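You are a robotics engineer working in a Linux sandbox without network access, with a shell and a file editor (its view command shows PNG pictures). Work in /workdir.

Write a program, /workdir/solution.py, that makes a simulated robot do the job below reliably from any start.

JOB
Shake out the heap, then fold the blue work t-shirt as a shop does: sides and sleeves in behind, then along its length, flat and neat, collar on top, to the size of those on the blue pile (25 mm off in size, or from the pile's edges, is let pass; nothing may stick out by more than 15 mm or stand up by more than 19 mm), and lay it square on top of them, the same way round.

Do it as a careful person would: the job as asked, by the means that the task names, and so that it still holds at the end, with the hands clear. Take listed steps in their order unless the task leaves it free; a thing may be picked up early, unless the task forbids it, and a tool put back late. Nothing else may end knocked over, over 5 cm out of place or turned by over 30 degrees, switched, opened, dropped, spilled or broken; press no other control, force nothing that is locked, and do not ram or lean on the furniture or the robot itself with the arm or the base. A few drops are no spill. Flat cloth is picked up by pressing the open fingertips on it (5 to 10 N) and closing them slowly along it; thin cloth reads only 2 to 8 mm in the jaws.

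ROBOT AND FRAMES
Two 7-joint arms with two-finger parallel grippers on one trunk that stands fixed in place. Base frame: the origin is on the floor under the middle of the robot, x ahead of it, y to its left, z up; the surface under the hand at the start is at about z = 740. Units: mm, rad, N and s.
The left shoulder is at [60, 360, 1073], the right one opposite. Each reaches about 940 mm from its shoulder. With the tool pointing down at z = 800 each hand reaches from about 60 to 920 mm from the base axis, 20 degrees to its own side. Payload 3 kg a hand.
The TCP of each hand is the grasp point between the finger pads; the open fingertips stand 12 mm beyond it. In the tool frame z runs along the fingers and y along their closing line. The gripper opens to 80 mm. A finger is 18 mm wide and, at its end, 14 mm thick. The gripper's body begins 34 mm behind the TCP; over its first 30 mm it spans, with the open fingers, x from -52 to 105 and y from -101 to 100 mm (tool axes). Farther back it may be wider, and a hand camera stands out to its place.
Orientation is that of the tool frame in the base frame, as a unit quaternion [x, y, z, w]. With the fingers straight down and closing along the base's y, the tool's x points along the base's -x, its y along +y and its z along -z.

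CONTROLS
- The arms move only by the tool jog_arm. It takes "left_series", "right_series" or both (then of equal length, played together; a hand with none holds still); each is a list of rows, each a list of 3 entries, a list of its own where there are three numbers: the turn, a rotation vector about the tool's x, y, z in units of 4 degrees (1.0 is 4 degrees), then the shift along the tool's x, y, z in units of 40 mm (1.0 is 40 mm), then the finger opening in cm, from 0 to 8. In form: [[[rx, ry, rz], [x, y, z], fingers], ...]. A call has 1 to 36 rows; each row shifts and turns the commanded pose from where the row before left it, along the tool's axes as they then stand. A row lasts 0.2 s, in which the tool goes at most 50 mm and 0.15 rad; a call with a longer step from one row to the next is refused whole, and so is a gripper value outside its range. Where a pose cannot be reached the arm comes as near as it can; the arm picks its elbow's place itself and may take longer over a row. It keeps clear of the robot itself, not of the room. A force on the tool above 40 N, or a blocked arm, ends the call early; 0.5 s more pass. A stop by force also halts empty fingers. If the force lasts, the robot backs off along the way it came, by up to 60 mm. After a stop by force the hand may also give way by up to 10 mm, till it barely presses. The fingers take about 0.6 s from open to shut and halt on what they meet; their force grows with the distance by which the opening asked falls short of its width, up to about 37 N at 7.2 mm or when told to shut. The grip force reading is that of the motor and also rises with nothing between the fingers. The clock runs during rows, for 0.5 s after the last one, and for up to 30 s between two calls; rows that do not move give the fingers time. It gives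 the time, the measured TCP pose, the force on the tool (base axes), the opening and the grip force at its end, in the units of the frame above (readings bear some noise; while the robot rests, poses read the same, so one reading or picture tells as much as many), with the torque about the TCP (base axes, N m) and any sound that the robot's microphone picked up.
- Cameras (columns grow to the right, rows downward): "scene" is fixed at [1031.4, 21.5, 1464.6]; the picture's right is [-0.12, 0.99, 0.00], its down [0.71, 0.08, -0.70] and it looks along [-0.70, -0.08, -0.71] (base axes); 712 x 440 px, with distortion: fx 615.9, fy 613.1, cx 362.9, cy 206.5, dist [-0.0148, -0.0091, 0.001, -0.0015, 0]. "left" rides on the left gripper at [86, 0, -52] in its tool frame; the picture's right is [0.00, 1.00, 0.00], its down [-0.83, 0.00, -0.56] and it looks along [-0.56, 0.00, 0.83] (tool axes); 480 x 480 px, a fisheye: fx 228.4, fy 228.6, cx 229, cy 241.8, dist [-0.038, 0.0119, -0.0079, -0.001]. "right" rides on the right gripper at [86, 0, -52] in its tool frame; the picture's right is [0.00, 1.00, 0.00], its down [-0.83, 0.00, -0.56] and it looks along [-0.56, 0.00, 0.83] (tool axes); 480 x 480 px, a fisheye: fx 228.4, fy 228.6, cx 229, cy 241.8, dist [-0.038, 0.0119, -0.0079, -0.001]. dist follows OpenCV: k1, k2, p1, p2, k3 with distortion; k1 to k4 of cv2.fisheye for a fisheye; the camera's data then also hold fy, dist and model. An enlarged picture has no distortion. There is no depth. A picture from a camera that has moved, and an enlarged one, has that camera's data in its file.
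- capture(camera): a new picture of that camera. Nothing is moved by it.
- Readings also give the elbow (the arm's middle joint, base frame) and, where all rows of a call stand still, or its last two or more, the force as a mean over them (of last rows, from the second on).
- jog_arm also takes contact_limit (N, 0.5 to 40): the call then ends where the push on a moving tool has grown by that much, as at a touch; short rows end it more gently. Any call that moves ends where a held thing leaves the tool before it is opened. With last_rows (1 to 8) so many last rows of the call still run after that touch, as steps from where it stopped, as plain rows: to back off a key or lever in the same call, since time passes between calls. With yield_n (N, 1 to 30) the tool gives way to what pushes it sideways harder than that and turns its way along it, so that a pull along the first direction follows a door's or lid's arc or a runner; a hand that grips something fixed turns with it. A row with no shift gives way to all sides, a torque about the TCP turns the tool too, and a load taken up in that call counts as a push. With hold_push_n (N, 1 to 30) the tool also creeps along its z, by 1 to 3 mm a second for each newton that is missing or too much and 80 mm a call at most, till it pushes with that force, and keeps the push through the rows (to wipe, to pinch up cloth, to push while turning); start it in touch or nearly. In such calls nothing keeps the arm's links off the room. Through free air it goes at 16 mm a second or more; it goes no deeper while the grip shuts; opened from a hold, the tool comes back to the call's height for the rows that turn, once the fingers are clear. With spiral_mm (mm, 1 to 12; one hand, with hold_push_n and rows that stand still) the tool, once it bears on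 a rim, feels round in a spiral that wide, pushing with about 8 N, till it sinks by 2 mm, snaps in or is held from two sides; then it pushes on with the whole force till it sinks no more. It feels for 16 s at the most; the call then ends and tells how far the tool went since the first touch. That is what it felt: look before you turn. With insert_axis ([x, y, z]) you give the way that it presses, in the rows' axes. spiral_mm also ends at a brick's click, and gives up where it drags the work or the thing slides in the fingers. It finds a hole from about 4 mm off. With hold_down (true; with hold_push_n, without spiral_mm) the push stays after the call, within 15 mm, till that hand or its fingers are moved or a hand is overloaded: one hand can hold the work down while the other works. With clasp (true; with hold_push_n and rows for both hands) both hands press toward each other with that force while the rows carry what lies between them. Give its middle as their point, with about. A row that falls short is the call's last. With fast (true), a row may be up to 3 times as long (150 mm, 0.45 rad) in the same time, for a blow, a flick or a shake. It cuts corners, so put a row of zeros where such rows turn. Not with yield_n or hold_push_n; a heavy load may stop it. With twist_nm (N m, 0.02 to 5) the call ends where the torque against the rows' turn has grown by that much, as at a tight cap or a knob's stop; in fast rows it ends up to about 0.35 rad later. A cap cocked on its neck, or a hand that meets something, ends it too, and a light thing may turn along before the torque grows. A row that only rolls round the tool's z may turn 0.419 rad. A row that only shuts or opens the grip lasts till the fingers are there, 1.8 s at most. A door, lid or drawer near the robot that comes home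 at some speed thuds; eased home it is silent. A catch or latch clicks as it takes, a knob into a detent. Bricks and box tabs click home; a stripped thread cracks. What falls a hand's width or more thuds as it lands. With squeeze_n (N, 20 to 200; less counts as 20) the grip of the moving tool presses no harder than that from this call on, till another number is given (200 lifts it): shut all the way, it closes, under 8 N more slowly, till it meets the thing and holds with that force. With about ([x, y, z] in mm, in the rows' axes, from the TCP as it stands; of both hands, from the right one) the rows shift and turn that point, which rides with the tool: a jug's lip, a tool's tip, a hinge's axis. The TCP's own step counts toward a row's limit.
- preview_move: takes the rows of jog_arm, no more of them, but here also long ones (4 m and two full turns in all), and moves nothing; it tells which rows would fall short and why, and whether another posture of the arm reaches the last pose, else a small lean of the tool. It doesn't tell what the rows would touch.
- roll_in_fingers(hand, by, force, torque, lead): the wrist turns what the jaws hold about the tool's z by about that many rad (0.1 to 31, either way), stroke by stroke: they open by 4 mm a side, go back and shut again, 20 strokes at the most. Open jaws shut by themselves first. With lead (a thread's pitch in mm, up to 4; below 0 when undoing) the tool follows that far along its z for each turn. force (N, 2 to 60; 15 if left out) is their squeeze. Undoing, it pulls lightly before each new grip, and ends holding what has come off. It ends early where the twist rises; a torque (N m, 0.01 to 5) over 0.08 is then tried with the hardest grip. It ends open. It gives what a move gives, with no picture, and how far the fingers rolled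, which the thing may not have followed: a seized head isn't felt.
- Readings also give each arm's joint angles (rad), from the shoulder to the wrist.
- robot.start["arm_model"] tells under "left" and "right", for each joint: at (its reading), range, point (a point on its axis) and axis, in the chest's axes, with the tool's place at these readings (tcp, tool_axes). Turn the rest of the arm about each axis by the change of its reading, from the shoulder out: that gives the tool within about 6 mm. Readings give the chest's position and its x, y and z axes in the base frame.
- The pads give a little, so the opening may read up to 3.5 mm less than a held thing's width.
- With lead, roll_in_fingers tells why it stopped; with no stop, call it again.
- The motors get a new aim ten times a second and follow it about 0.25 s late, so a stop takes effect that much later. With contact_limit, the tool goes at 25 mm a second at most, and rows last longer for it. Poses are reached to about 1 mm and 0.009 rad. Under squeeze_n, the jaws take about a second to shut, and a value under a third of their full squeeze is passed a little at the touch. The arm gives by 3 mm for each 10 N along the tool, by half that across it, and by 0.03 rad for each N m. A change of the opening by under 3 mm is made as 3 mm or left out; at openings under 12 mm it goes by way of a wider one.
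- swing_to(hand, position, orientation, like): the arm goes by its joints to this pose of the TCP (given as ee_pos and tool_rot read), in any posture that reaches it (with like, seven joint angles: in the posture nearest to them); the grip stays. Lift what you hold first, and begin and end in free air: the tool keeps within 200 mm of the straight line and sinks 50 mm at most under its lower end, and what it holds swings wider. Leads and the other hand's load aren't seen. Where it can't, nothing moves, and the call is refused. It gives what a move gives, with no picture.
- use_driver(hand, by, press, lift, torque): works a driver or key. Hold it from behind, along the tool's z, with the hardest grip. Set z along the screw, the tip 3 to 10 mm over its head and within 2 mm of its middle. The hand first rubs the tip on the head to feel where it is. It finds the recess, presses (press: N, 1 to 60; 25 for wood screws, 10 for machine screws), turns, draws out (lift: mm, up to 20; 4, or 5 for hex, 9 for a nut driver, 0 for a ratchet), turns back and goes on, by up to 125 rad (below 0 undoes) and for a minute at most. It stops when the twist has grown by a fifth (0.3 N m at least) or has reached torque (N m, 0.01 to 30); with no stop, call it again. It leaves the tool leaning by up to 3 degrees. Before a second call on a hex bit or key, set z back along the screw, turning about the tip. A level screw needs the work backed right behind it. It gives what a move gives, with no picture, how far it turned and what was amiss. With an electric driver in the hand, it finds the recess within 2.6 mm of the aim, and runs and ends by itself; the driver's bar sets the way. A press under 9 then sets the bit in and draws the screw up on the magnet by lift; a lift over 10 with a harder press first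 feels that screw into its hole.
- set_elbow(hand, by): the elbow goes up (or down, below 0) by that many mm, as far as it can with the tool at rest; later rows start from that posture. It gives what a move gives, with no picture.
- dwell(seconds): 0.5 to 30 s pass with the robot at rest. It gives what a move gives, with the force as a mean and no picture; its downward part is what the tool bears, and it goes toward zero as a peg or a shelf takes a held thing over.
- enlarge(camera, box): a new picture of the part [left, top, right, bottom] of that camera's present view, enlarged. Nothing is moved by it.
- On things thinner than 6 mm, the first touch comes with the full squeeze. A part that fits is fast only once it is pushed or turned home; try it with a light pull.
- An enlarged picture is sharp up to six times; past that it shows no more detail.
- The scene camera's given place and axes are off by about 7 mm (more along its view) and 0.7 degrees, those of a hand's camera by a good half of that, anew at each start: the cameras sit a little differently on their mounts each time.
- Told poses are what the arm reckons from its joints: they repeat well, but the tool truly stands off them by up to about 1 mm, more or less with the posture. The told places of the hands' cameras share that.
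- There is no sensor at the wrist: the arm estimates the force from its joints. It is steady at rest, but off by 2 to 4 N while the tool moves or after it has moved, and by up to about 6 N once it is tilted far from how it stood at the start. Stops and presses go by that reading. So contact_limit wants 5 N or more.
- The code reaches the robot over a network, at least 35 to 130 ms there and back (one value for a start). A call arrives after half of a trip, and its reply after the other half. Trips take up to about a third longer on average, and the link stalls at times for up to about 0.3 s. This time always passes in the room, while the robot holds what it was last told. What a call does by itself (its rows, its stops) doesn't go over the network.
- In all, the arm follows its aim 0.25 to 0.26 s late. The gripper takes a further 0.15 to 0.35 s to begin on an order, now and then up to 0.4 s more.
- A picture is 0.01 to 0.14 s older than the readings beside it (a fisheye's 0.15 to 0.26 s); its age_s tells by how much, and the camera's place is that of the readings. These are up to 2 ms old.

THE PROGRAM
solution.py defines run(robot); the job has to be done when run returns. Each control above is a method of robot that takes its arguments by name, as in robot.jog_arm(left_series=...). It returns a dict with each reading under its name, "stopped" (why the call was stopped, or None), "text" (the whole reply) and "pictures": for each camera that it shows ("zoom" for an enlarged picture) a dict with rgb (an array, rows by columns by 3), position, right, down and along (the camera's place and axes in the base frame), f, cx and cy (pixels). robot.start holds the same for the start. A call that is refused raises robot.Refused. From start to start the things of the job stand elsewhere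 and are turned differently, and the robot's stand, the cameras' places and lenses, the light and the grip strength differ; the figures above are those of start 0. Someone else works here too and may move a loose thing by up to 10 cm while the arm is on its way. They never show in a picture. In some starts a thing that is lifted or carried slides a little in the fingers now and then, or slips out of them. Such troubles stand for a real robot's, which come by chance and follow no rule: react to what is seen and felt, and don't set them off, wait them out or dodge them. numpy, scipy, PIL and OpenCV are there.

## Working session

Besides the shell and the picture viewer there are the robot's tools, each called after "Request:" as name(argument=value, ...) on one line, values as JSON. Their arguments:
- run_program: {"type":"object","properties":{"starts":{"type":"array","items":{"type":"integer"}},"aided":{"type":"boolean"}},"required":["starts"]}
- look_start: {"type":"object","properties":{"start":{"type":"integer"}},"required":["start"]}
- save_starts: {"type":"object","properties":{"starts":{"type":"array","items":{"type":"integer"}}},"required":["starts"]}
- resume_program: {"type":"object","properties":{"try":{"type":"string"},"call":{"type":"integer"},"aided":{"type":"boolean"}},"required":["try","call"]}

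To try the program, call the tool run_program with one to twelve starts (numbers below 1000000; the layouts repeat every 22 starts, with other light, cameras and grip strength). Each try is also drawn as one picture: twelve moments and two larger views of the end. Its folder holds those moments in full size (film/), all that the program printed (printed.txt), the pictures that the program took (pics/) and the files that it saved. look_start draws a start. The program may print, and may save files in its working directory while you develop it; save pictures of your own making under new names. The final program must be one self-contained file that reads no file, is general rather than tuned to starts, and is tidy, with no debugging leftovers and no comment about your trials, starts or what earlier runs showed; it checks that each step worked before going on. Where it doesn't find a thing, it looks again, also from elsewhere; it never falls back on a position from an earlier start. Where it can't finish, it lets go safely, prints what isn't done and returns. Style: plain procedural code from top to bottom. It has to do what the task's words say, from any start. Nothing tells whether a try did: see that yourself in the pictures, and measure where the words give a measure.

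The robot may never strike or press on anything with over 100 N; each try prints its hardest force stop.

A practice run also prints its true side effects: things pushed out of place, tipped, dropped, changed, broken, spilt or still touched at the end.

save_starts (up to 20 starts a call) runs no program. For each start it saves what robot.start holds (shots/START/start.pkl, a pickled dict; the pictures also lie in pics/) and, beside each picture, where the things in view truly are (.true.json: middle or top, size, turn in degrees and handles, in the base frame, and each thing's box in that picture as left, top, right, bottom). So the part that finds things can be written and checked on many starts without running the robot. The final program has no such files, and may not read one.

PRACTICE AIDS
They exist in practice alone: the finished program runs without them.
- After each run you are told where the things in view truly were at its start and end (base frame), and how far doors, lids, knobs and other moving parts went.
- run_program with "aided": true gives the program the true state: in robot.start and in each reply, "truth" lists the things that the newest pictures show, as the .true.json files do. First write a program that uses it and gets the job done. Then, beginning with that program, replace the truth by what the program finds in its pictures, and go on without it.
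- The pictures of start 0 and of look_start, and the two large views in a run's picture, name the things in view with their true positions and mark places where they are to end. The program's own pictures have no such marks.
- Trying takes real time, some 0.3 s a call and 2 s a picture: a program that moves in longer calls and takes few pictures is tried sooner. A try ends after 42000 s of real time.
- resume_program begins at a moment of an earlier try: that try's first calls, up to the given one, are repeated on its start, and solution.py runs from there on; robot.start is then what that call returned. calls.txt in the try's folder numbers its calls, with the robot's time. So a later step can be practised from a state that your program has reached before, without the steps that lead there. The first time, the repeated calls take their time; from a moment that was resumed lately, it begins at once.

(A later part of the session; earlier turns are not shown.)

View /workdir/m2.png

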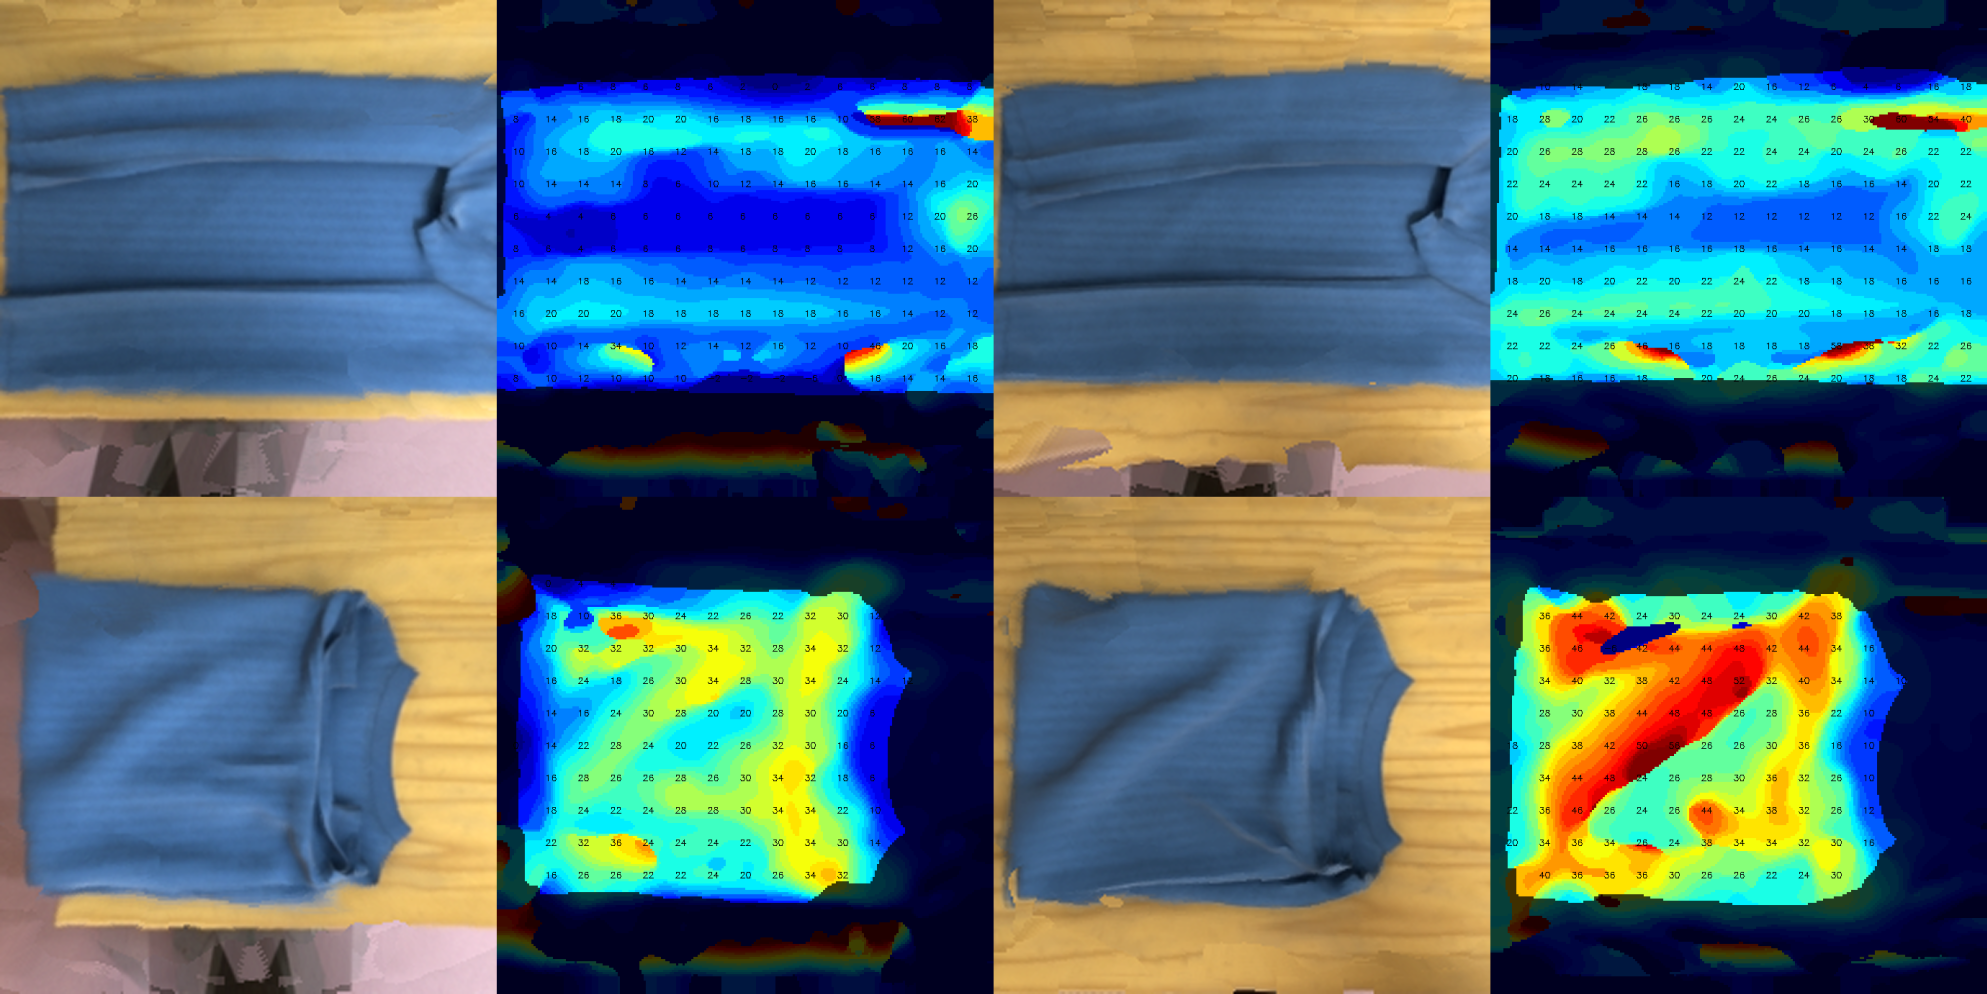

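View /workdir/m.png

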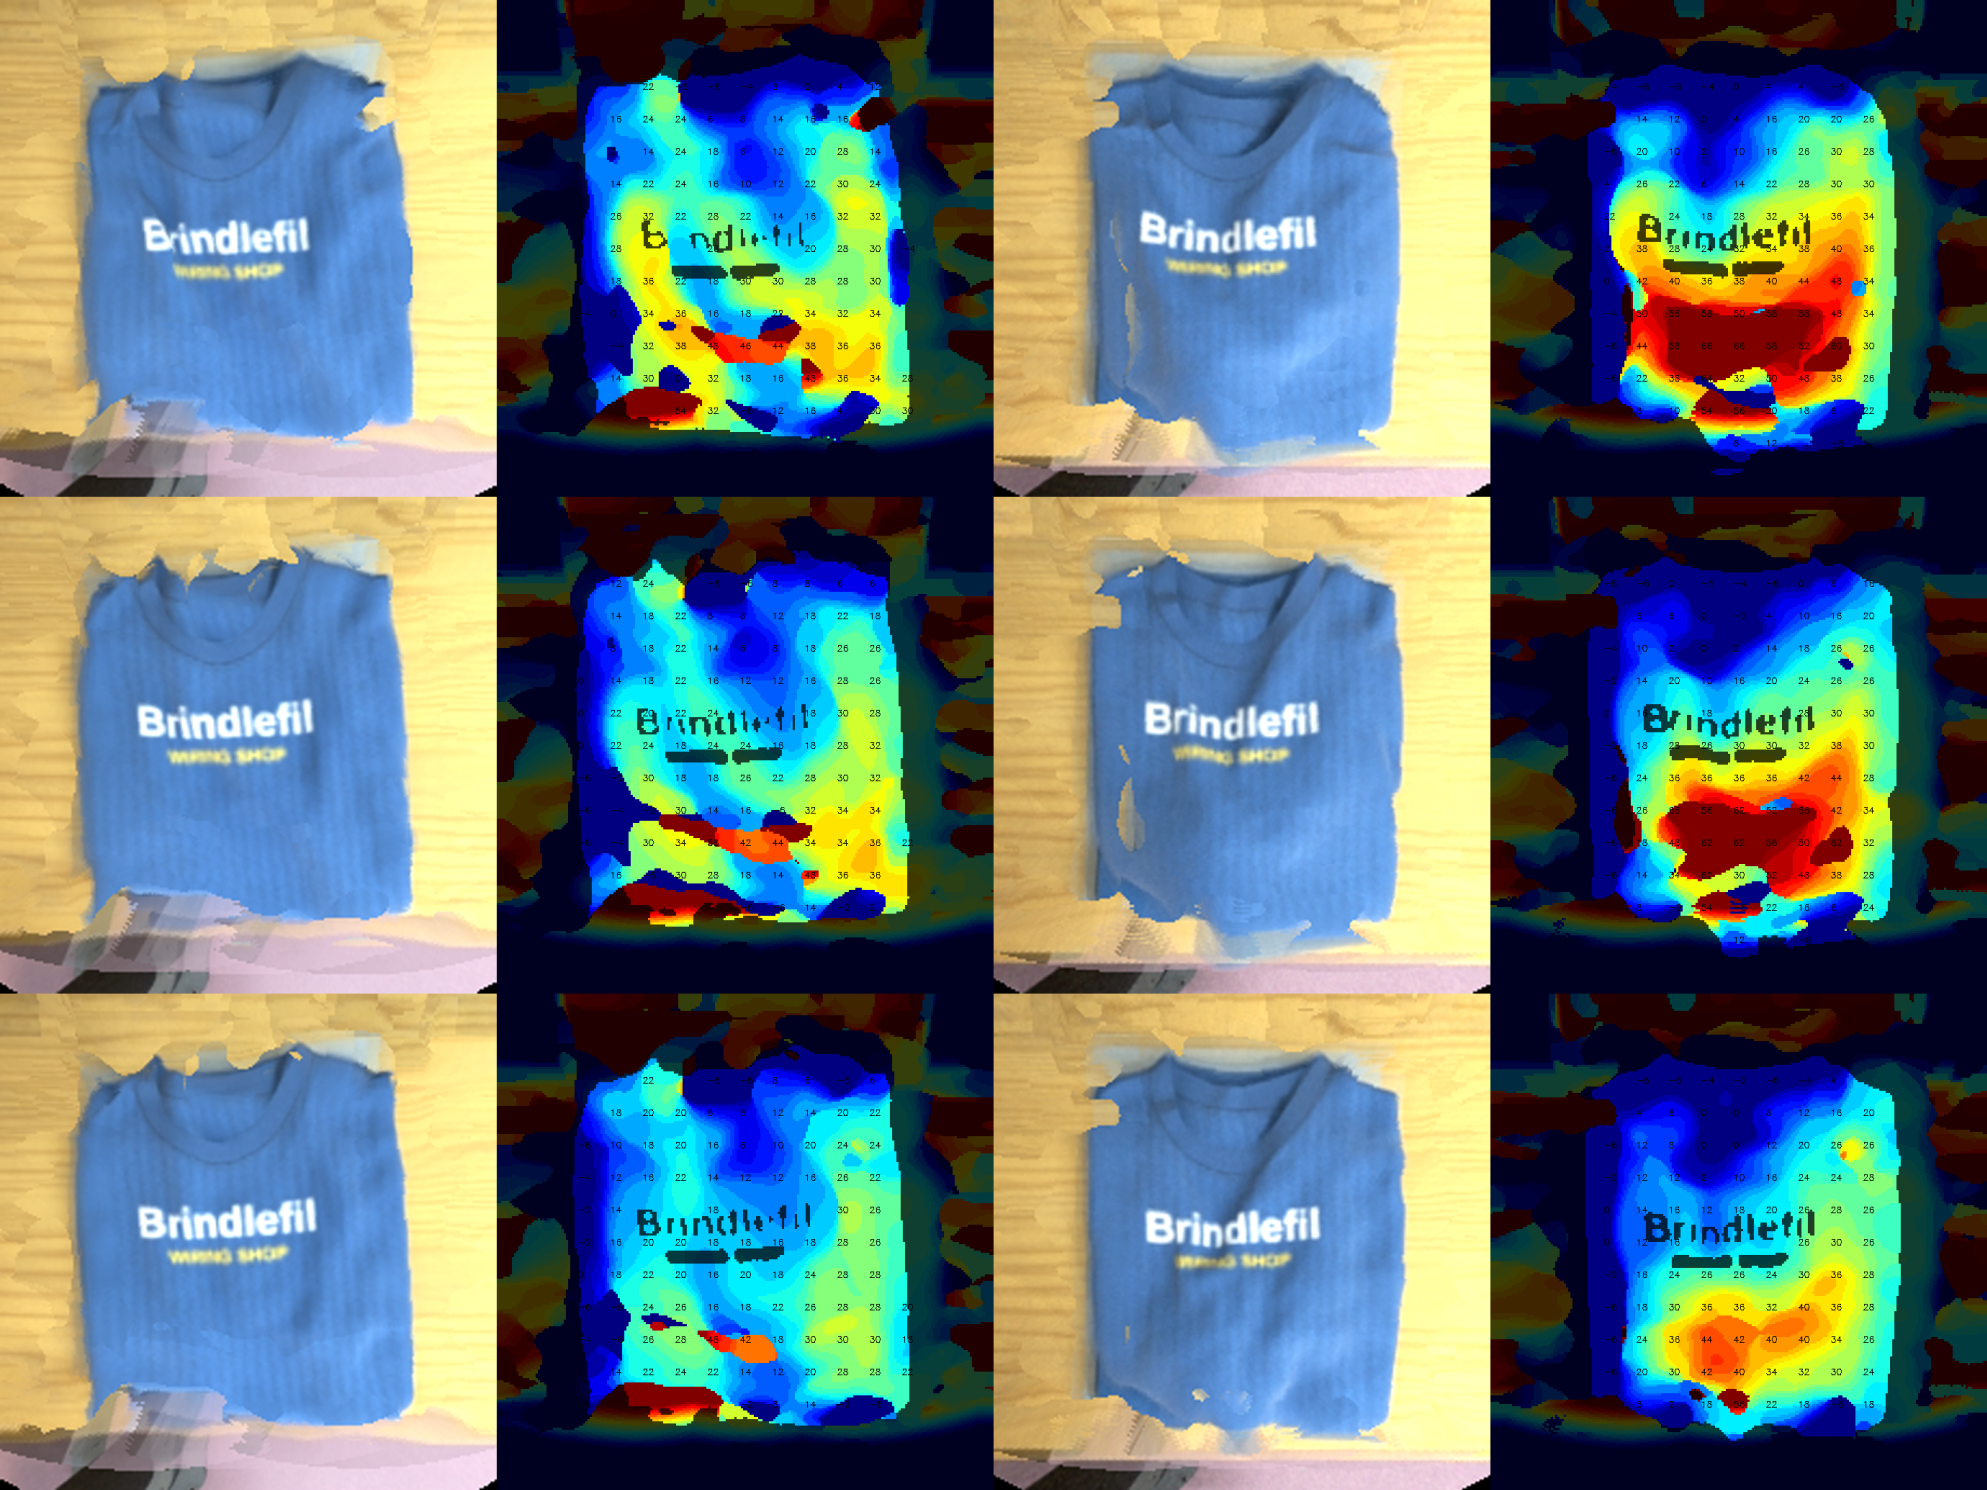

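```bash
cd /workdir; ls; wc -l src/*.py exp.py; cat src/a_core.py
```

```text
__pycache__
a.png
build.sh
dry.py
ed.py
exp.py
exp009.py
exp011.py
exp019.py
exp024.py
fake.py
geo.py
grid.py
hm.py
kin.py
lg.py
lib0.py
m.png
m2.png
montage.py
old
pics
pv.py
runs
shots
solution.py
src
start0
t1.py
t2.py
t3.py
t4.py
t5.py
t6.py
t7.py
xh.py
  364 src/a_core.py
  177 src/b_survey.py
  155 src/c_unfold.py
  119 src/d_fold.py
   95 src/e_pile.py
   47 src/f_run.py
   37 src/z_dbg.py
   54 exp.py
 1048 total
"""Shakes out a heaped t-shirt, folds it as a shop does and lays it on the pile.

The shirt is opened by its ends, laid face down with its collar to the right, and folded on the table.
Only the right hand reaches the pile, so the board under the pile is drawn to where both hands can lay
the shirt on it, and is then pushed back to its place.
"""
import cv2
import numpy as np
from scipy import ndimage, optimize
from scipy.spatial.transform import Rotation

HANDS = ("left", "right")
SHOULDER = {"left": np.array([60.0, 360.0, 1073.0]), "right": np.array([60.0, -360.0, 1073.0])}
TABLE = 740.0
TIP = 12.0                                  # the fingertips stand this far beyond the TCP
NEAR_PITCH, FAR_PITCH = 8, -12              # these keep the wrists apart when one hand works ahead of the other
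MAP_X, MAP_Y, CELL = 1150.0, 500.0, 2.0     # far left corner and cell of the table map
MAP_SHAPE = (500, 850)
XY = np.array([MAP_X, MAP_Y], np.float32) - CELL * np.moveaxis(np.indices(MAP_SHAPE, dtype=np.float32), 0, -1)

state = {}


class Setback(Exception):
    """A step did not work out."""


def require(condition, problem):
    if not condition:
        raise Setback(problem)


def vec(*values):
    return np.array(values, float)


def unit(v):
    return np.asarray(v, float) / np.linalg.norm(v)


def heading(v):
    return float(np.degrees(np.arctan2(v[1], v[0])))


def turned(v, degrees):
    c, s = np.cos(np.radians(degrees)), np.sin(np.radians(degrees))
    return np.asarray(v, float) @ np.array([[c, s], [-s, c]])


def near_angle(angle, wanted, period=360.0):
    return (angle - wanted + period / 2) % period - period / 2 + wanted


def reach(hand, xy):
    return np.linalg.norm(np.asarray(xy) - SHOULDER[hand][:2], axis=-1)


# ---------------------------------------------------------------- motion
# A hand's goal is (x, y, height of the fingertips over the table, yaw, pitch, opening, roll).
# At yaw 0 the camera is on the robot's side of the fingers and they close along y; a positive
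# pitch points the fingers away from the camera, a positive roll to its left.

def tilt_of(hand, goal):
    """The way that the fingers point off the vertical, and the part of it that the arm's reach asks for."""
    x, y, height, yaw, pitch, _, roll = (*goal, 0, 0)[:7]
    tilt = turned(np.radians([pitch, roll]), yaw)
    offset = vec(x, y, TABLE + TIP + height) - SHOULDER[hand]
    outward = unit(offset[:2])
    leans = np.radians(np.arange(-50, 100, 0.25))
    total = leans + tilt @ outward
    wrist = np.hypot(np.hypot(*offset[:2]) - 207 * np.sin(total) - 88 * np.cos(total),
                     offset[2] + 207 * np.cos(total) - 88 * np.sin(total))
    lean = leans[np.argmin(np.abs(leans) + 0.1 * np.abs(wrist - np.clip(wrist, 250, 695)))]
    return tilt + lean * outward, lean


def tool_pose(hand, goal):
    tilt = tilt_of(hand, goal)[0]
    upright = Rotation.from_euler("z", goal[3], degrees=True) * Rotation.from_quat([0, 1, 0, 0])
    return vec(goal[0], goal[1], TABLE + TIP + goal[2]), Rotation.from_rotvec([tilt[1], -tilt[0], 0]) * upright


def measured(hand):
    reply = state["reply"]
    return np.array(reply[hand + "_ee_pos"], float), Rotation.from_quat(reply[hand + "_tool_rot"])


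def width(hand):
    return state["reply"][hand + "_grip_width"]


def place(hand):
    return state["goal"][hand][:3].copy()


def holds(hand):
    return state["goal"][hand][5] == 0 and width(hand) > 0.8


def take_up(hand):
    """Goes on from where the hand really is."""
    position, orientation = state["pose"][hand] = measured(hand)
    goal = state["goal"][hand]
    goal[:3] = position - [0, 0, TABLE + TIP]
    goal[3] += (orientation * tool_pose(hand, goal)[1].inv()).as_rotvec(degrees=True)[2]


def begin(robot):
    state.update(robot=robot, reply=robot.start, pose={}, goal={}, camera_offset={h: np.zeros(3) for h in HANDS})
    for hand in HANDS:
        state["goal"][hand] = vec(0, 0, 0, 0, 0, min(width(hand), 80) if width(hand) > 22 else 0, 0)
        take_up(hand)


def play(paths, **options):
    """Runs each hand through its list of (goal, position, orientation), one to a row."""
    for first in range(0, len(next(iter(paths.values()))), 36):
        series = {}
        for hand, path in paths.items():
            rows = series[hand + "_series"] = []
            for goal, position, orientation in path[first:first + 36]:
                back = state["pose"][hand][1].inv()
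                rows.append([((back * orientation).as_rotvec(degrees=True) / 4).tolist(),
                             (back.apply(position - state["pose"][hand][0]) / 40).tolist(),
                             float(np.clip(goal[5] / 10, 0, 8))])
                state["pose"][hand], state["goal"][hand] = (position, orientation), goal.copy()
        try:
            state["reply"] = state["robot"].jog_arm(**series, **options)
            dbg_reply(paths)
            problem = state["reply"]["stopped"]
        except state["robot"].Refused as refusal:
            problem = f"a move was refused ({refusal})"
        for hand in paths:
            (position, orientation), (wanted, wanted_orientation) = measured(hand), state["pose"][hand]
            if np.linalg.norm(position - wanted) > 22 or (orientation.inv() * wanted_orientation).magnitude() > 0.15:
                problem = problem or f"the {hand} hand did not get to where it was sent"
        for hand in paths:
            if problem:
                take_up(hand)
            elif place(hand)[2] > 65:
                state["pose"][hand] = measured(hand)
        require(not problem, problem)


def leg(starts, ends, speed):
    """The rows that take the hands together from one goal to the next; the speed is in mm a second."""
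    slip = {h: (starts[h][2] * tool_pose(h, starts[h][0])[1].inv()).as_rotvec() for h in ends}

    def at(hand, t):
        goal = starts[hand][0] + t * (ends[hand] - starts[hand][0])
        position, orientation = tool_pose(hand, goal)
        return goal, position, Rotation.from_rotvec((1 - t) * slip[hand]) * orientation

    times = np.linspace(0, 1, 21)
    effort = np.full(20, 1e-6)
    for hand in ends:
        _, positions, orientations = zip(*(at(hand, t) for t in times))
        orientations = Rotation.concatenate(orientations)
        effort = np.maximum.reduce([effort, np.linalg.norm(np.diff(positions, axis=0), axis=1) / (0.2 * speed),
                                    (orientations[:-1].inv() * orientations[1:]).magnitude() / min(speed / 1000, 0.27)])
    total = np.r_[0, np.cumsum(effort)]
    count = max(1, int(np.ceil(total[-1] - 0.01)))
    return {h: [at(h, t) for t in np.interp(np.arange(1, count + 1) / count * total[-1], total, times)] for h in ends}


def route(speed, rest=0, after=None, **goals):
    """Rows through each hand's list of goals; what a goal leaves out or gives as None stays as it is."""
    goals = {h: g if isinstance(g, list) else [g] for h, g in goals.items()}
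    paths = after or {h: [] for h in goals}
    for k in range(max(len(g) for g in goals.values())):
        starts = {h: paths[h][-1] if paths[h] else (state["goal"][h], *state["pose"][h]) for h in goals}
        ends = {}
        for hand, goal in goals.items():
            given = tuple(goal[min(k, len(goal) - 1)]) + (None,) * 7
            ends[hand] = vec(*(old if new is None else new for old, new in zip(starts[hand][0], given)))
        for hand, rows in leg(starts, ends, speed).items():
            paths[hand] += rows
    return {h: path + path[-1:] * rest for h, path in paths.items()}


def through(speed, rest, after, *stations):
    """Rows through stations that each give a goal for both hands."""
    return route(speed, rest, after, **{h: [station[h] for station in stations] for h in HANDS})


def move(speed, rest=0, **goals):
    play(route(speed, rest, **goals), fast=True)


def carry(paths):
    """Plays the rows, and makes sure that no hand has lost its cloth on the way."""
    holding = [hand for hand in paths if state["goal"][hand][5] == 0]
    play(paths, fast=True)
    require(all(holds(hand) for hand in holding), "the shirt slipped from the fingers")


def press(hands, force, openings):
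    """Pushes down with the force, while the fingers go through the openings."""
    rows = [[[0, 0, 0], [0, 0, 0], float(opening) / 10] for opening in openings]
    state["reply"] = state["robot"].jog_arm(**{hand + "_series": rows for hand in hands}, hold_push_n=force)
    dbg_reply({hand: [] for hand in hands})
    for hand in hands:
        state["goal"][hand][5] = openings[-1]
        take_up(hand)


def pitched(hand, goal, limit):
    """The goal, pitched by up to so many degrees where that spares the arm a lean across the fingers."""
    goals = [(*goal[:4], pitch, *goal[5:]) for pitch in range(-limit, limit + 1, 2)]
    return min(goals, key=lambda g: np.degrees(abs(tilt_of(hand, g)[1])) + 0.3 * abs(g[4] - goal[4]))


def in_line(near, far, span, xy, height, yaw, roll=0.0):
    """Goals for two hands that hold an edge between them, one ahead of the other at yaw 0."""
    half = turned([span / 2, 0], yaw)
    return {near: pitched(near, (*(xy - half), height, yaw, NEAR_PITCH, 0, roll), 34),
            far: pitched(far, (*(xy + half), height, yaw, FAR_PITCH, 0, roll), 34)}


def hover(opening, height, **spots):
    """The goals that hold the open fingertips over each hand's (xy, yaw, pitch, roll)."""
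    goals = {h: pitched(h, (*xy, 0, yaw, pitch, opening, roll), 18) for h, (xy, yaw, pitch, roll) in spots.items()}
    return {h: (*(goal[:2] - TIP * tilt_of(h, goal)[0]), height, *goal[3:]) for h, goal in goals.items()}


def pinch(opening, thickness, above=70.0, feel=3, **spots):
    """Presses the open fingertips on the cloth at each hand's (xy, yaw, pitch, roll) and closes them along it."""
    goals = hover(opening, thickness + above, **spots)
    for _ in range(2):
        rows = route(500, **{h: [goals[h], (None, None, thickness + 25)] for h in spots})
        play(route(90, 0, rows, **{h: (None, None, thickness + 3) for h in spots}), fast=True)
        press(spots, 8, [opening] * feel + list(np.linspace(opening, 0, 5)[1:]) + [0])
        if state["reply"]["stopped"] or max(width(h) for h in spots) > 20:
            press(spots, 8, [0, 0, 0])
        dbg("pinched")
        spots = [hand for hand in spots if not holds(hand)]
        if not spots:
            return
        move(200, **{hand: (None, None, thickness + 40) for hand in spots})
    raise Setback("the fingers caught no cloth")


def let_go(opening=30.0, rise=90.0, **slides):
    """Opens the fingers a little and draws them off the cloth, first sideways and then up."""
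    for _ in range(3):
        play({h: [(np.r_[state["goal"][h][:5], opening, state["goal"][h][6]], state["pose"][h][0] + [0, 0, lift],
                   state["pose"][h][1]) for lift in (0.6, 0, 0.6, 0)] for h in slides})
        if min(width(hand) for hand in slides) > opening - 8:
            break
    rows = route(150, **{h: place(h) + [*slide, 4] for h, slide in slides.items()})
    play(route(400, 0, rows, **{h: place(h) + [*slide, rise] for h, slide in slides.items()}), fast=True)


def untwist(hand, goal, inward=0.0):
    """Swings a free hand to a goal if its arm has wound itself up, or if its elbow is wanted so far inward."""
    angles = state["reply"][hand + "_joint angles"]
    if abs(angles[0] - angles[2]) < 2.0 and not inward:
        return
    position, orientation = tool_pose(hand, goal)
    mirror = -1 if hand == "left" else 1
    turn = mirror * np.radians(heading(position - SHOULDER[hand]))
    try:
        state["reply"] = state["robot"].swing_to(
            hand=hand, position=position.tolist(), orientation=orientation.as_quat().tolist(),
            like=[0.7 * turn + inward, 0.3 + 0.3 * inward, 0.3 * turn - inward, 1.8, 0.7 * inward, 1.0,
                  float(turn - mirror * np.radians(goal[3]) - 0.4 * inward)])
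    except state["robot"].Refused as refusal:
        dbg("swing refused " + str(refusal))
        return
    state["goal"][hand][[3, 4, 6]] = goal[3], goal[4], 0
    take_up(hand)
    dbg_reply({hand: []})


# ---------------------------------------------------------------- pictures

def capture(hand):
    """A picture of the hand's camera, with its place put right."""
    picture = dict(state["robot"].capture(camera=hand)["pictures"][hand])
    picture["position"] = np.array(picture["position"]) + measured(hand)[1].apply(state["camera_offset"][hand])
    return picture


def sample(picture, points):
    """A hand camera's colours at a grid of points, and which of them it sees clear of the fingers."""
    d = (np.asarray(points) - picture["position"]).astype(np.float32)
    x, y, z = (d @ np.asarray(picture[axis], np.float32) for axis in ("right", "down", "along"))
    k = [float(c) for c in picture["dist"]]
    r = np.hypot(x, y) + 1e-6
    t = np.arctan2(r, z)
    t2 = t * t
    scale = t * (1 + t2 * (k[0] + t2 * (k[1] + t2 * (k[2] + t2 * k[3])))) / r
    u = picture["cx"] + picture["f"] * scale * x
    v = picture["cy"] + picture["fy"] * scale * y
    rows, columns = picture["rgb"].shape[:2]
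    seen = (t < 1.0) & (u >= 0) & (v >= 0) & (u <= columns - 1) & (v <= rows - 1)
    seen &= y < z * np.where(np.abs(x) < 0.27 * z, 0.5, 0.25)
    rgb = cv2.remap(picture["rgb"], u.astype(np.float32), v.astype(np.float32), cv2.INTER_LINEAR)
    rgb[~seen] = 0
    return rgb, seen


def at_height(xy, height):
    return np.concatenate([xy, np.full(xy.shape[:-1] + (1,), TABLE + height, np.float32)], -1)


def from_above(picture, height):
    """The picture laid onto the plane that high over the table."""
    return sample(picture, at_height(XY, height))


def look(height=350.0, outward=0.0, **spots):
    """Holds each hand's camera over its spot, turned to its own side by so many degrees, and takes a picture."""
    yaws = {"left": -outward, "right": outward}
    goals = {h: (*(np.maximum(xy, [320, -2000]) + turned([73, 0], yaws[h])), height, yaws[h], -12, 80, 0)
             for h, xy in spots.items()}
    for hand, goal in goals.items():
        untwist(hand, goal)
    move(500, rest=2, **goals)
    pictures = {hand: capture(hand) for hand in spots}
    dbg_keep(pictures)
    return pictures


def blueness(rgb):
    soft = cv2.GaussianBlur(rgb.astype(np.float32), (0, 0), 0.8)
    return (soft[..., 2] - soft[..., 0]) / (soft[..., 2] + soft[..., 0] + 12)


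def tidy(mask, size=3):
    return ndimage.binary_fill_holes(cv2.morphologyEx(mask.astype(np.uint8), cv2.MORPH_OPEN, np.ones((size, size))))


def largest(mask):
    count, labels, stats, _ = cv2.connectedComponentsWithStats(mask.astype(np.uint8), connectivity=4)
    if count < 2:
        return np.zeros(mask.shape, bool)
    return labels == 1 + np.argmax(stats[1:, cv2.CC_STAT_AREA])


def rim_of(mask, seen):
    """The points of a patch's rim that are in plain view, and the share of the rim that they make up."""
    rim = max(cv2.findContours(mask.astype(np.uint8), cv2.RETR_EXTERNAL, cv2.CHAIN_APPROX_NONE)[0], key=len)[:, 0]
    plain = cv2.erode(seen.astype(np.uint8), np.ones((7, 7)))[rim[:, 1], rim[:, 0]] > 0
    return XY[rim[plain, 1], rim[plain, 0]].astype(float), plain.mean()


def shirt_in(picture, height=4.0):
    """A view from above, the cells that show the shirt, and the points of its rim that are in plain view."""
    view, seen = from_above(picture, height)
    seen &= XY[..., 1] > state["pile_left"]
    mask = largest(tidy((blueness(view) > 0.15) & seen))
    require(mask.sum() > 400, "the shirt is not in view")
    rim = rim_of(mask, seen)[0]
    require(len(rim) > 30, "the shirt's rim is not in view")
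    return view, mask, rim


def tip_of(points, scores, depth=45.0):
    """The end of a patch of cloth that scores best, and the way that it points."""
    end = points[np.argmax(scores)]
    end = points[(scores > scores.max() - 4) & (np.linalg.norm(points - end, axis=1) < depth)].mean(0)
    near = points[np.linalg.norm(points - end, axis=1) < depth]
    return end, unit(end - near.mean(0) + 1e-6)
```

```bash
cd /workdir; cat src/b_survey.py
```

```text
# ---------------------------------------------------------------- the table and the pile

PILE_TOP, BOARD_EDGE = 47.0, 160.0      # the pile's height, and half the width of the board under it


def woodiness(rgb):
    soft = cv2.GaussianBlur(rgb.astype(np.float32), (0, 0), 1.0)
    return (soft[..., 1] - soft[..., 2]) / (soft[..., 1] + soft[..., 2] + 12)


def table_in(picture, spot):
    """The cells that have the colour of the table top at the spot."""
    view = from_above(picture, 0)[0]
    tone, light = woodiness(view), cv2.GaussianBlur(view[..., 1], (0, 0), 1.5)
    here = np.linalg.norm(XY - spot, axis=-1) < 60
    return largest(tidy((tone > 0.6 * np.median(tone[here])) & (light > 0.45 * np.median(light[here])), 5))


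def pile_in(picture, spot, height):
    """The middle, the yaw and the (length, width) of the blue pile near the spot, if all of it is in view."""
    view, seen = from_above(picture, height - 6)
    mask = largest(tidy((blueness(view) > 0.25) & seen & (np.abs(XY[..., 1] - spot[1]) < 330)
                        & (XY[..., 1] < state.get("pile_bound", 0)), 5))
    if mask.sum() * CELL ** 2 < 50000:
        return None
    rim, share = rim_of(mask, seen)
    if share < 0.9:
        return None
    yaw = near_angle(cv2.minAreaRect(rim.astype(np.float32))[2], 0, 90)
    along, across = turned(rim - rim.mean(0), -yaw).T
    edges = [(np.abs(along) < 0.36 * np.ptp(along)) & (side * across > 0.4 * np.ptp(across)) for side in (-1, 1)]
    if min(edge.sum() for edge in edges) < 20:
        return None
    yaw = np.mean([near_angle(heading(fit_line(rim[edge])[1]), yaw, 180) for edge in edges])
    along, across = turned(rim, -yaw).T
    sides = [np.percentile(across[edge], share) for edge, share in zip(edges, (15, 85))]
    ends = np.percentile(along, [1, 99.8])
    dbg_img("pile", view, mask)
    return turned([ends.mean(), np.mean(sides)], yaw), float(yaw), vec(np.ptp(ends), np.ptp(sides)) + CELL


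def find_pile(spot, height=PILE_TOP):
    """Looks for the pile until it is seen from straight above."""
    for offset in ((0, 0), (0, -150), (0, 150), (120, 0)):
        aim = spot + offset
        for _ in range(3):
            pile = pile_in(look(height + 290, right=aim)["right"], aim, height)
            if pile is None:
                break
            if np.linalg.norm(pile[0] - aim) < 50:
                dbg("pile", centre=pile[0], yaw=pile[1], size=pile[2], true=thing("folded") + thing("board"))
                return pile
            aim = pile[0]
    raise Setback("the pile was not found")


def calibrate(**spots):
    """Finds how far each camera sits off its told place, from how the view shifts when the hand turns."""
    looks = [(look(300, outward, **spots), {h: measured(h)[1].as_matrix()[:2, :2] for h in spots}) for outward in (90, 0)]
    for hand, spot in spots.items():
        grid = at_height(spot + np.moveaxis(np.mgrid[-170:170, -170:170], 0, -1).astype(float), 35)
        first, second = (blueness(sample(pictures[hand], grid)[0]) for pictures, _ in looks)
        match = cv2.matchTemplate(second, first[30:-30, 30:-30], cv2.TM_CCOEFF_NORMED)
        shift = np.array(np.unravel_index(np.argmax(match), match.shape)) - 30
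        offset = np.linalg.solve(looks[0][1][hand] - looks[1][1][hand], shift)
        dbg("calibrate", hand=hand, match=float(match.max()) * 100, offset=offset)
        if match.max() > 0.9 and np.linalg.norm(offset) < 18:
            state["camera_offset"][hand][:2] += offset


def survey():
    """Finds the table's near and left edges, and the pile."""
    pictures = look(390, left=(420, 120), right=(470, -720))
    pile = pile_in(pictures["right"], (450, -720), PILE_TOP)
    centre = find_pile(vec(480, -720))[0] if pile is None else pile[0]
    view, seen = from_above(pictures["left"], 30)
    heap = largest(tidy((blueness(view) > 0.2) & seen & (XY[..., 1] > centre[1] + 250)))
    calibrate(right=centre, **({"left": XY[heap].mean(0).astype(float)} if heap.any() else {}))
    centre, yaw, size = find_pile(centre)
    state.update(pile=centre, pile_now=centre, pile_yaw=yaw, pile_size=size, breadth=size[1] + 4)
    mark_pile(centre, yaw)
    wood = table_in(pictures["right"], vec(centre[0] - 60, state["pile_left"] + 120))
    columns = np.nonzero((XY[0, :, 1] < -250) & (XY[0, :, 1] > -900) & wood.any(0))[0]
    require(len(columns) > 50, "the table's near edge was not found")
    state["near"] = float(np.percentile([XY[wood[:, c], c, 0].min() for c in columns], 30))
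    wood = table_in(pictures["left"], vec(centre[0] - 120, max(state["pile_left"] + 120, -380)))
    rows = np.nonzero((abs(XY[:, 0, 0] - state["near"] - 120) < 110) & wood.any(1))[0]
    require(len(rows) > 30, "the table's left end was not found")
    state["left"] = float(np.percentile([XY[r, wood[r], 1].max() for r in rows], 75))
    dbg("survey", near=state["near"], left=state["left"], pile_left=state["pile_left"])


def mark_pile(centre, yaw):
    """Notes how far to the left the pile stands, so that it is not taken for the shirt."""
    length, breadth = state["pile_size"]
    state["pile_left"] = centre[1] + breadth / 2 + length / 2 * abs(np.sin(np.radians(yaw))) + 22


# ---------------------------------------------------------------- the shirt's shape

# One side of the flat shirt, from the collar to the side seam: (out from the middle, up from the hem).
SIDE = np.array([(74, 665), (94, 649), (205, 610), (290, 567), (362, 510), (278, 396), (230, 405), (230, 300)], float)
HALF_BODY, LENGTH = 230.0, 678.0
CUFF_WAY = unit((114, -84))


def side_points(sign):
    lengths = np.r_[0, np.cumsum(np.linalg.norm(np.diff(SIDE, axis=0), axis=1))]
    along = np.arange(0, lengths[-1], 10.0)
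    return np.stack([sign * np.interp(along, lengths, SIDE[:, 0]), np.interp(along, lengths, SIDE[:, 1])], -1)


def on_table(fit, points):
    """Where points of the flat shirt lie; a fit is the middle of the hem and the heading of the collar."""
    return fit[:2] + turned(points, fit[2] - 90)


def fit_side(rim, sign, expected, spread=50):
    """Lays the shoulder and sleeve over the rim; sign is 1 for the side to the right, looking to the collar.

    Gives the fit and its mean miss in mm."""
    blank = np.ones(MAP_SHAPE, np.uint8)
    blank[np.round((MAP_X - rim[:, 0]) / CELL).astype(int), np.round((MAP_Y - rim[:, 1]) / CELL).astype(int)] = 0
    distance = CELL * cv2.distanceTransform(blank, cv2.DIST_L2, 5)

    def misses(points):
        cells = [(MAP_X - points[..., 0]) / CELL, (MAP_Y - points[..., 1]) / CELL]
        return np.minimum(ndimage.map_coordinates(distance, cells, order=1, cval=30), 30)

    model, armpit = side_points(sign), SIDE[6] * [sign, 1]
    trials = []
    for angle in np.arange(expected - spread, expected + spread + 1, 3.0):
        origins = rim[::4] - turned(armpit, angle - 90)
        scores = misses(origins[:, None] + turned(model[::2], angle - 90)).mean(1)
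        trials.append((scores.min(), *origins[np.argmin(scores)], angle))
    centre = model.mean(0)

    def as_fit(p):
        return np.r_[p[:2] - turned(centre, p[2] - 90), p[2]]

    first = np.array(min(trials)[1:])
    first[:2] = on_table(first, centre)
    best = optimize.minimize(lambda p: misses(on_table(as_fit(p), model)).mean(), first, method="Nelder-Mead",
                             options={"initial_simplex": first + np.vstack([np.zeros(3), np.diag([5, 5, 2])]),
                                      "xatol": 0.2, "fatol": 0.02})
    return as_fit(best.x), float(best.fun)


def fit_line(points):
    """A point on the straight edge that most of the points lie on, and its direction."""
    dx, dy, x, y = cv2.fitLine(points.astype(np.float32), cv2.DIST_HUBER, 3, 0.01, 0.01).ravel()
    return vec(x, y), vec(dx, dy)


def corner_of(rim, way):
    scores = rim @ unit(way)
    return rim[scores > scores.max() - 2].mean(0)


def look_along(middle, height=4.0):
    """A view of the whole shirt, its cells and its rim; each half is as the nearer hand sees it."""
    pictures = look(left=middle + [20, 170], right=middle + [20, -170])
    (left_view, left_mask, left_rim), (view, mask, rim) = (shirt_in(pictures[hand], height) for hand in HANDS)
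    left_half = XY[..., 1] > middle[1]
    return (np.where(left_half[..., None], left_view, view), np.where(left_half, left_mask, mask),
            np.vstack([left_rim[left_rim[:, 1] > middle[1]], rim[rim[:, 1] <= middle[1]]]))


def shows_print(view, mask):
    """Whether the light print on the chest is to be seen."""
    inner = cv2.erode(mask.astype(np.uint8), np.ones((13, 13))) > 0
    red = cv2.GaussianBlur(view[..., 0].astype(np.float32), (0, 0), 0.8)[inner]
    area = (red > 1.6 * np.median(red) + 12).sum() * CELL ** 2
    dbg("print", area=float(area))
    return area > 300
```

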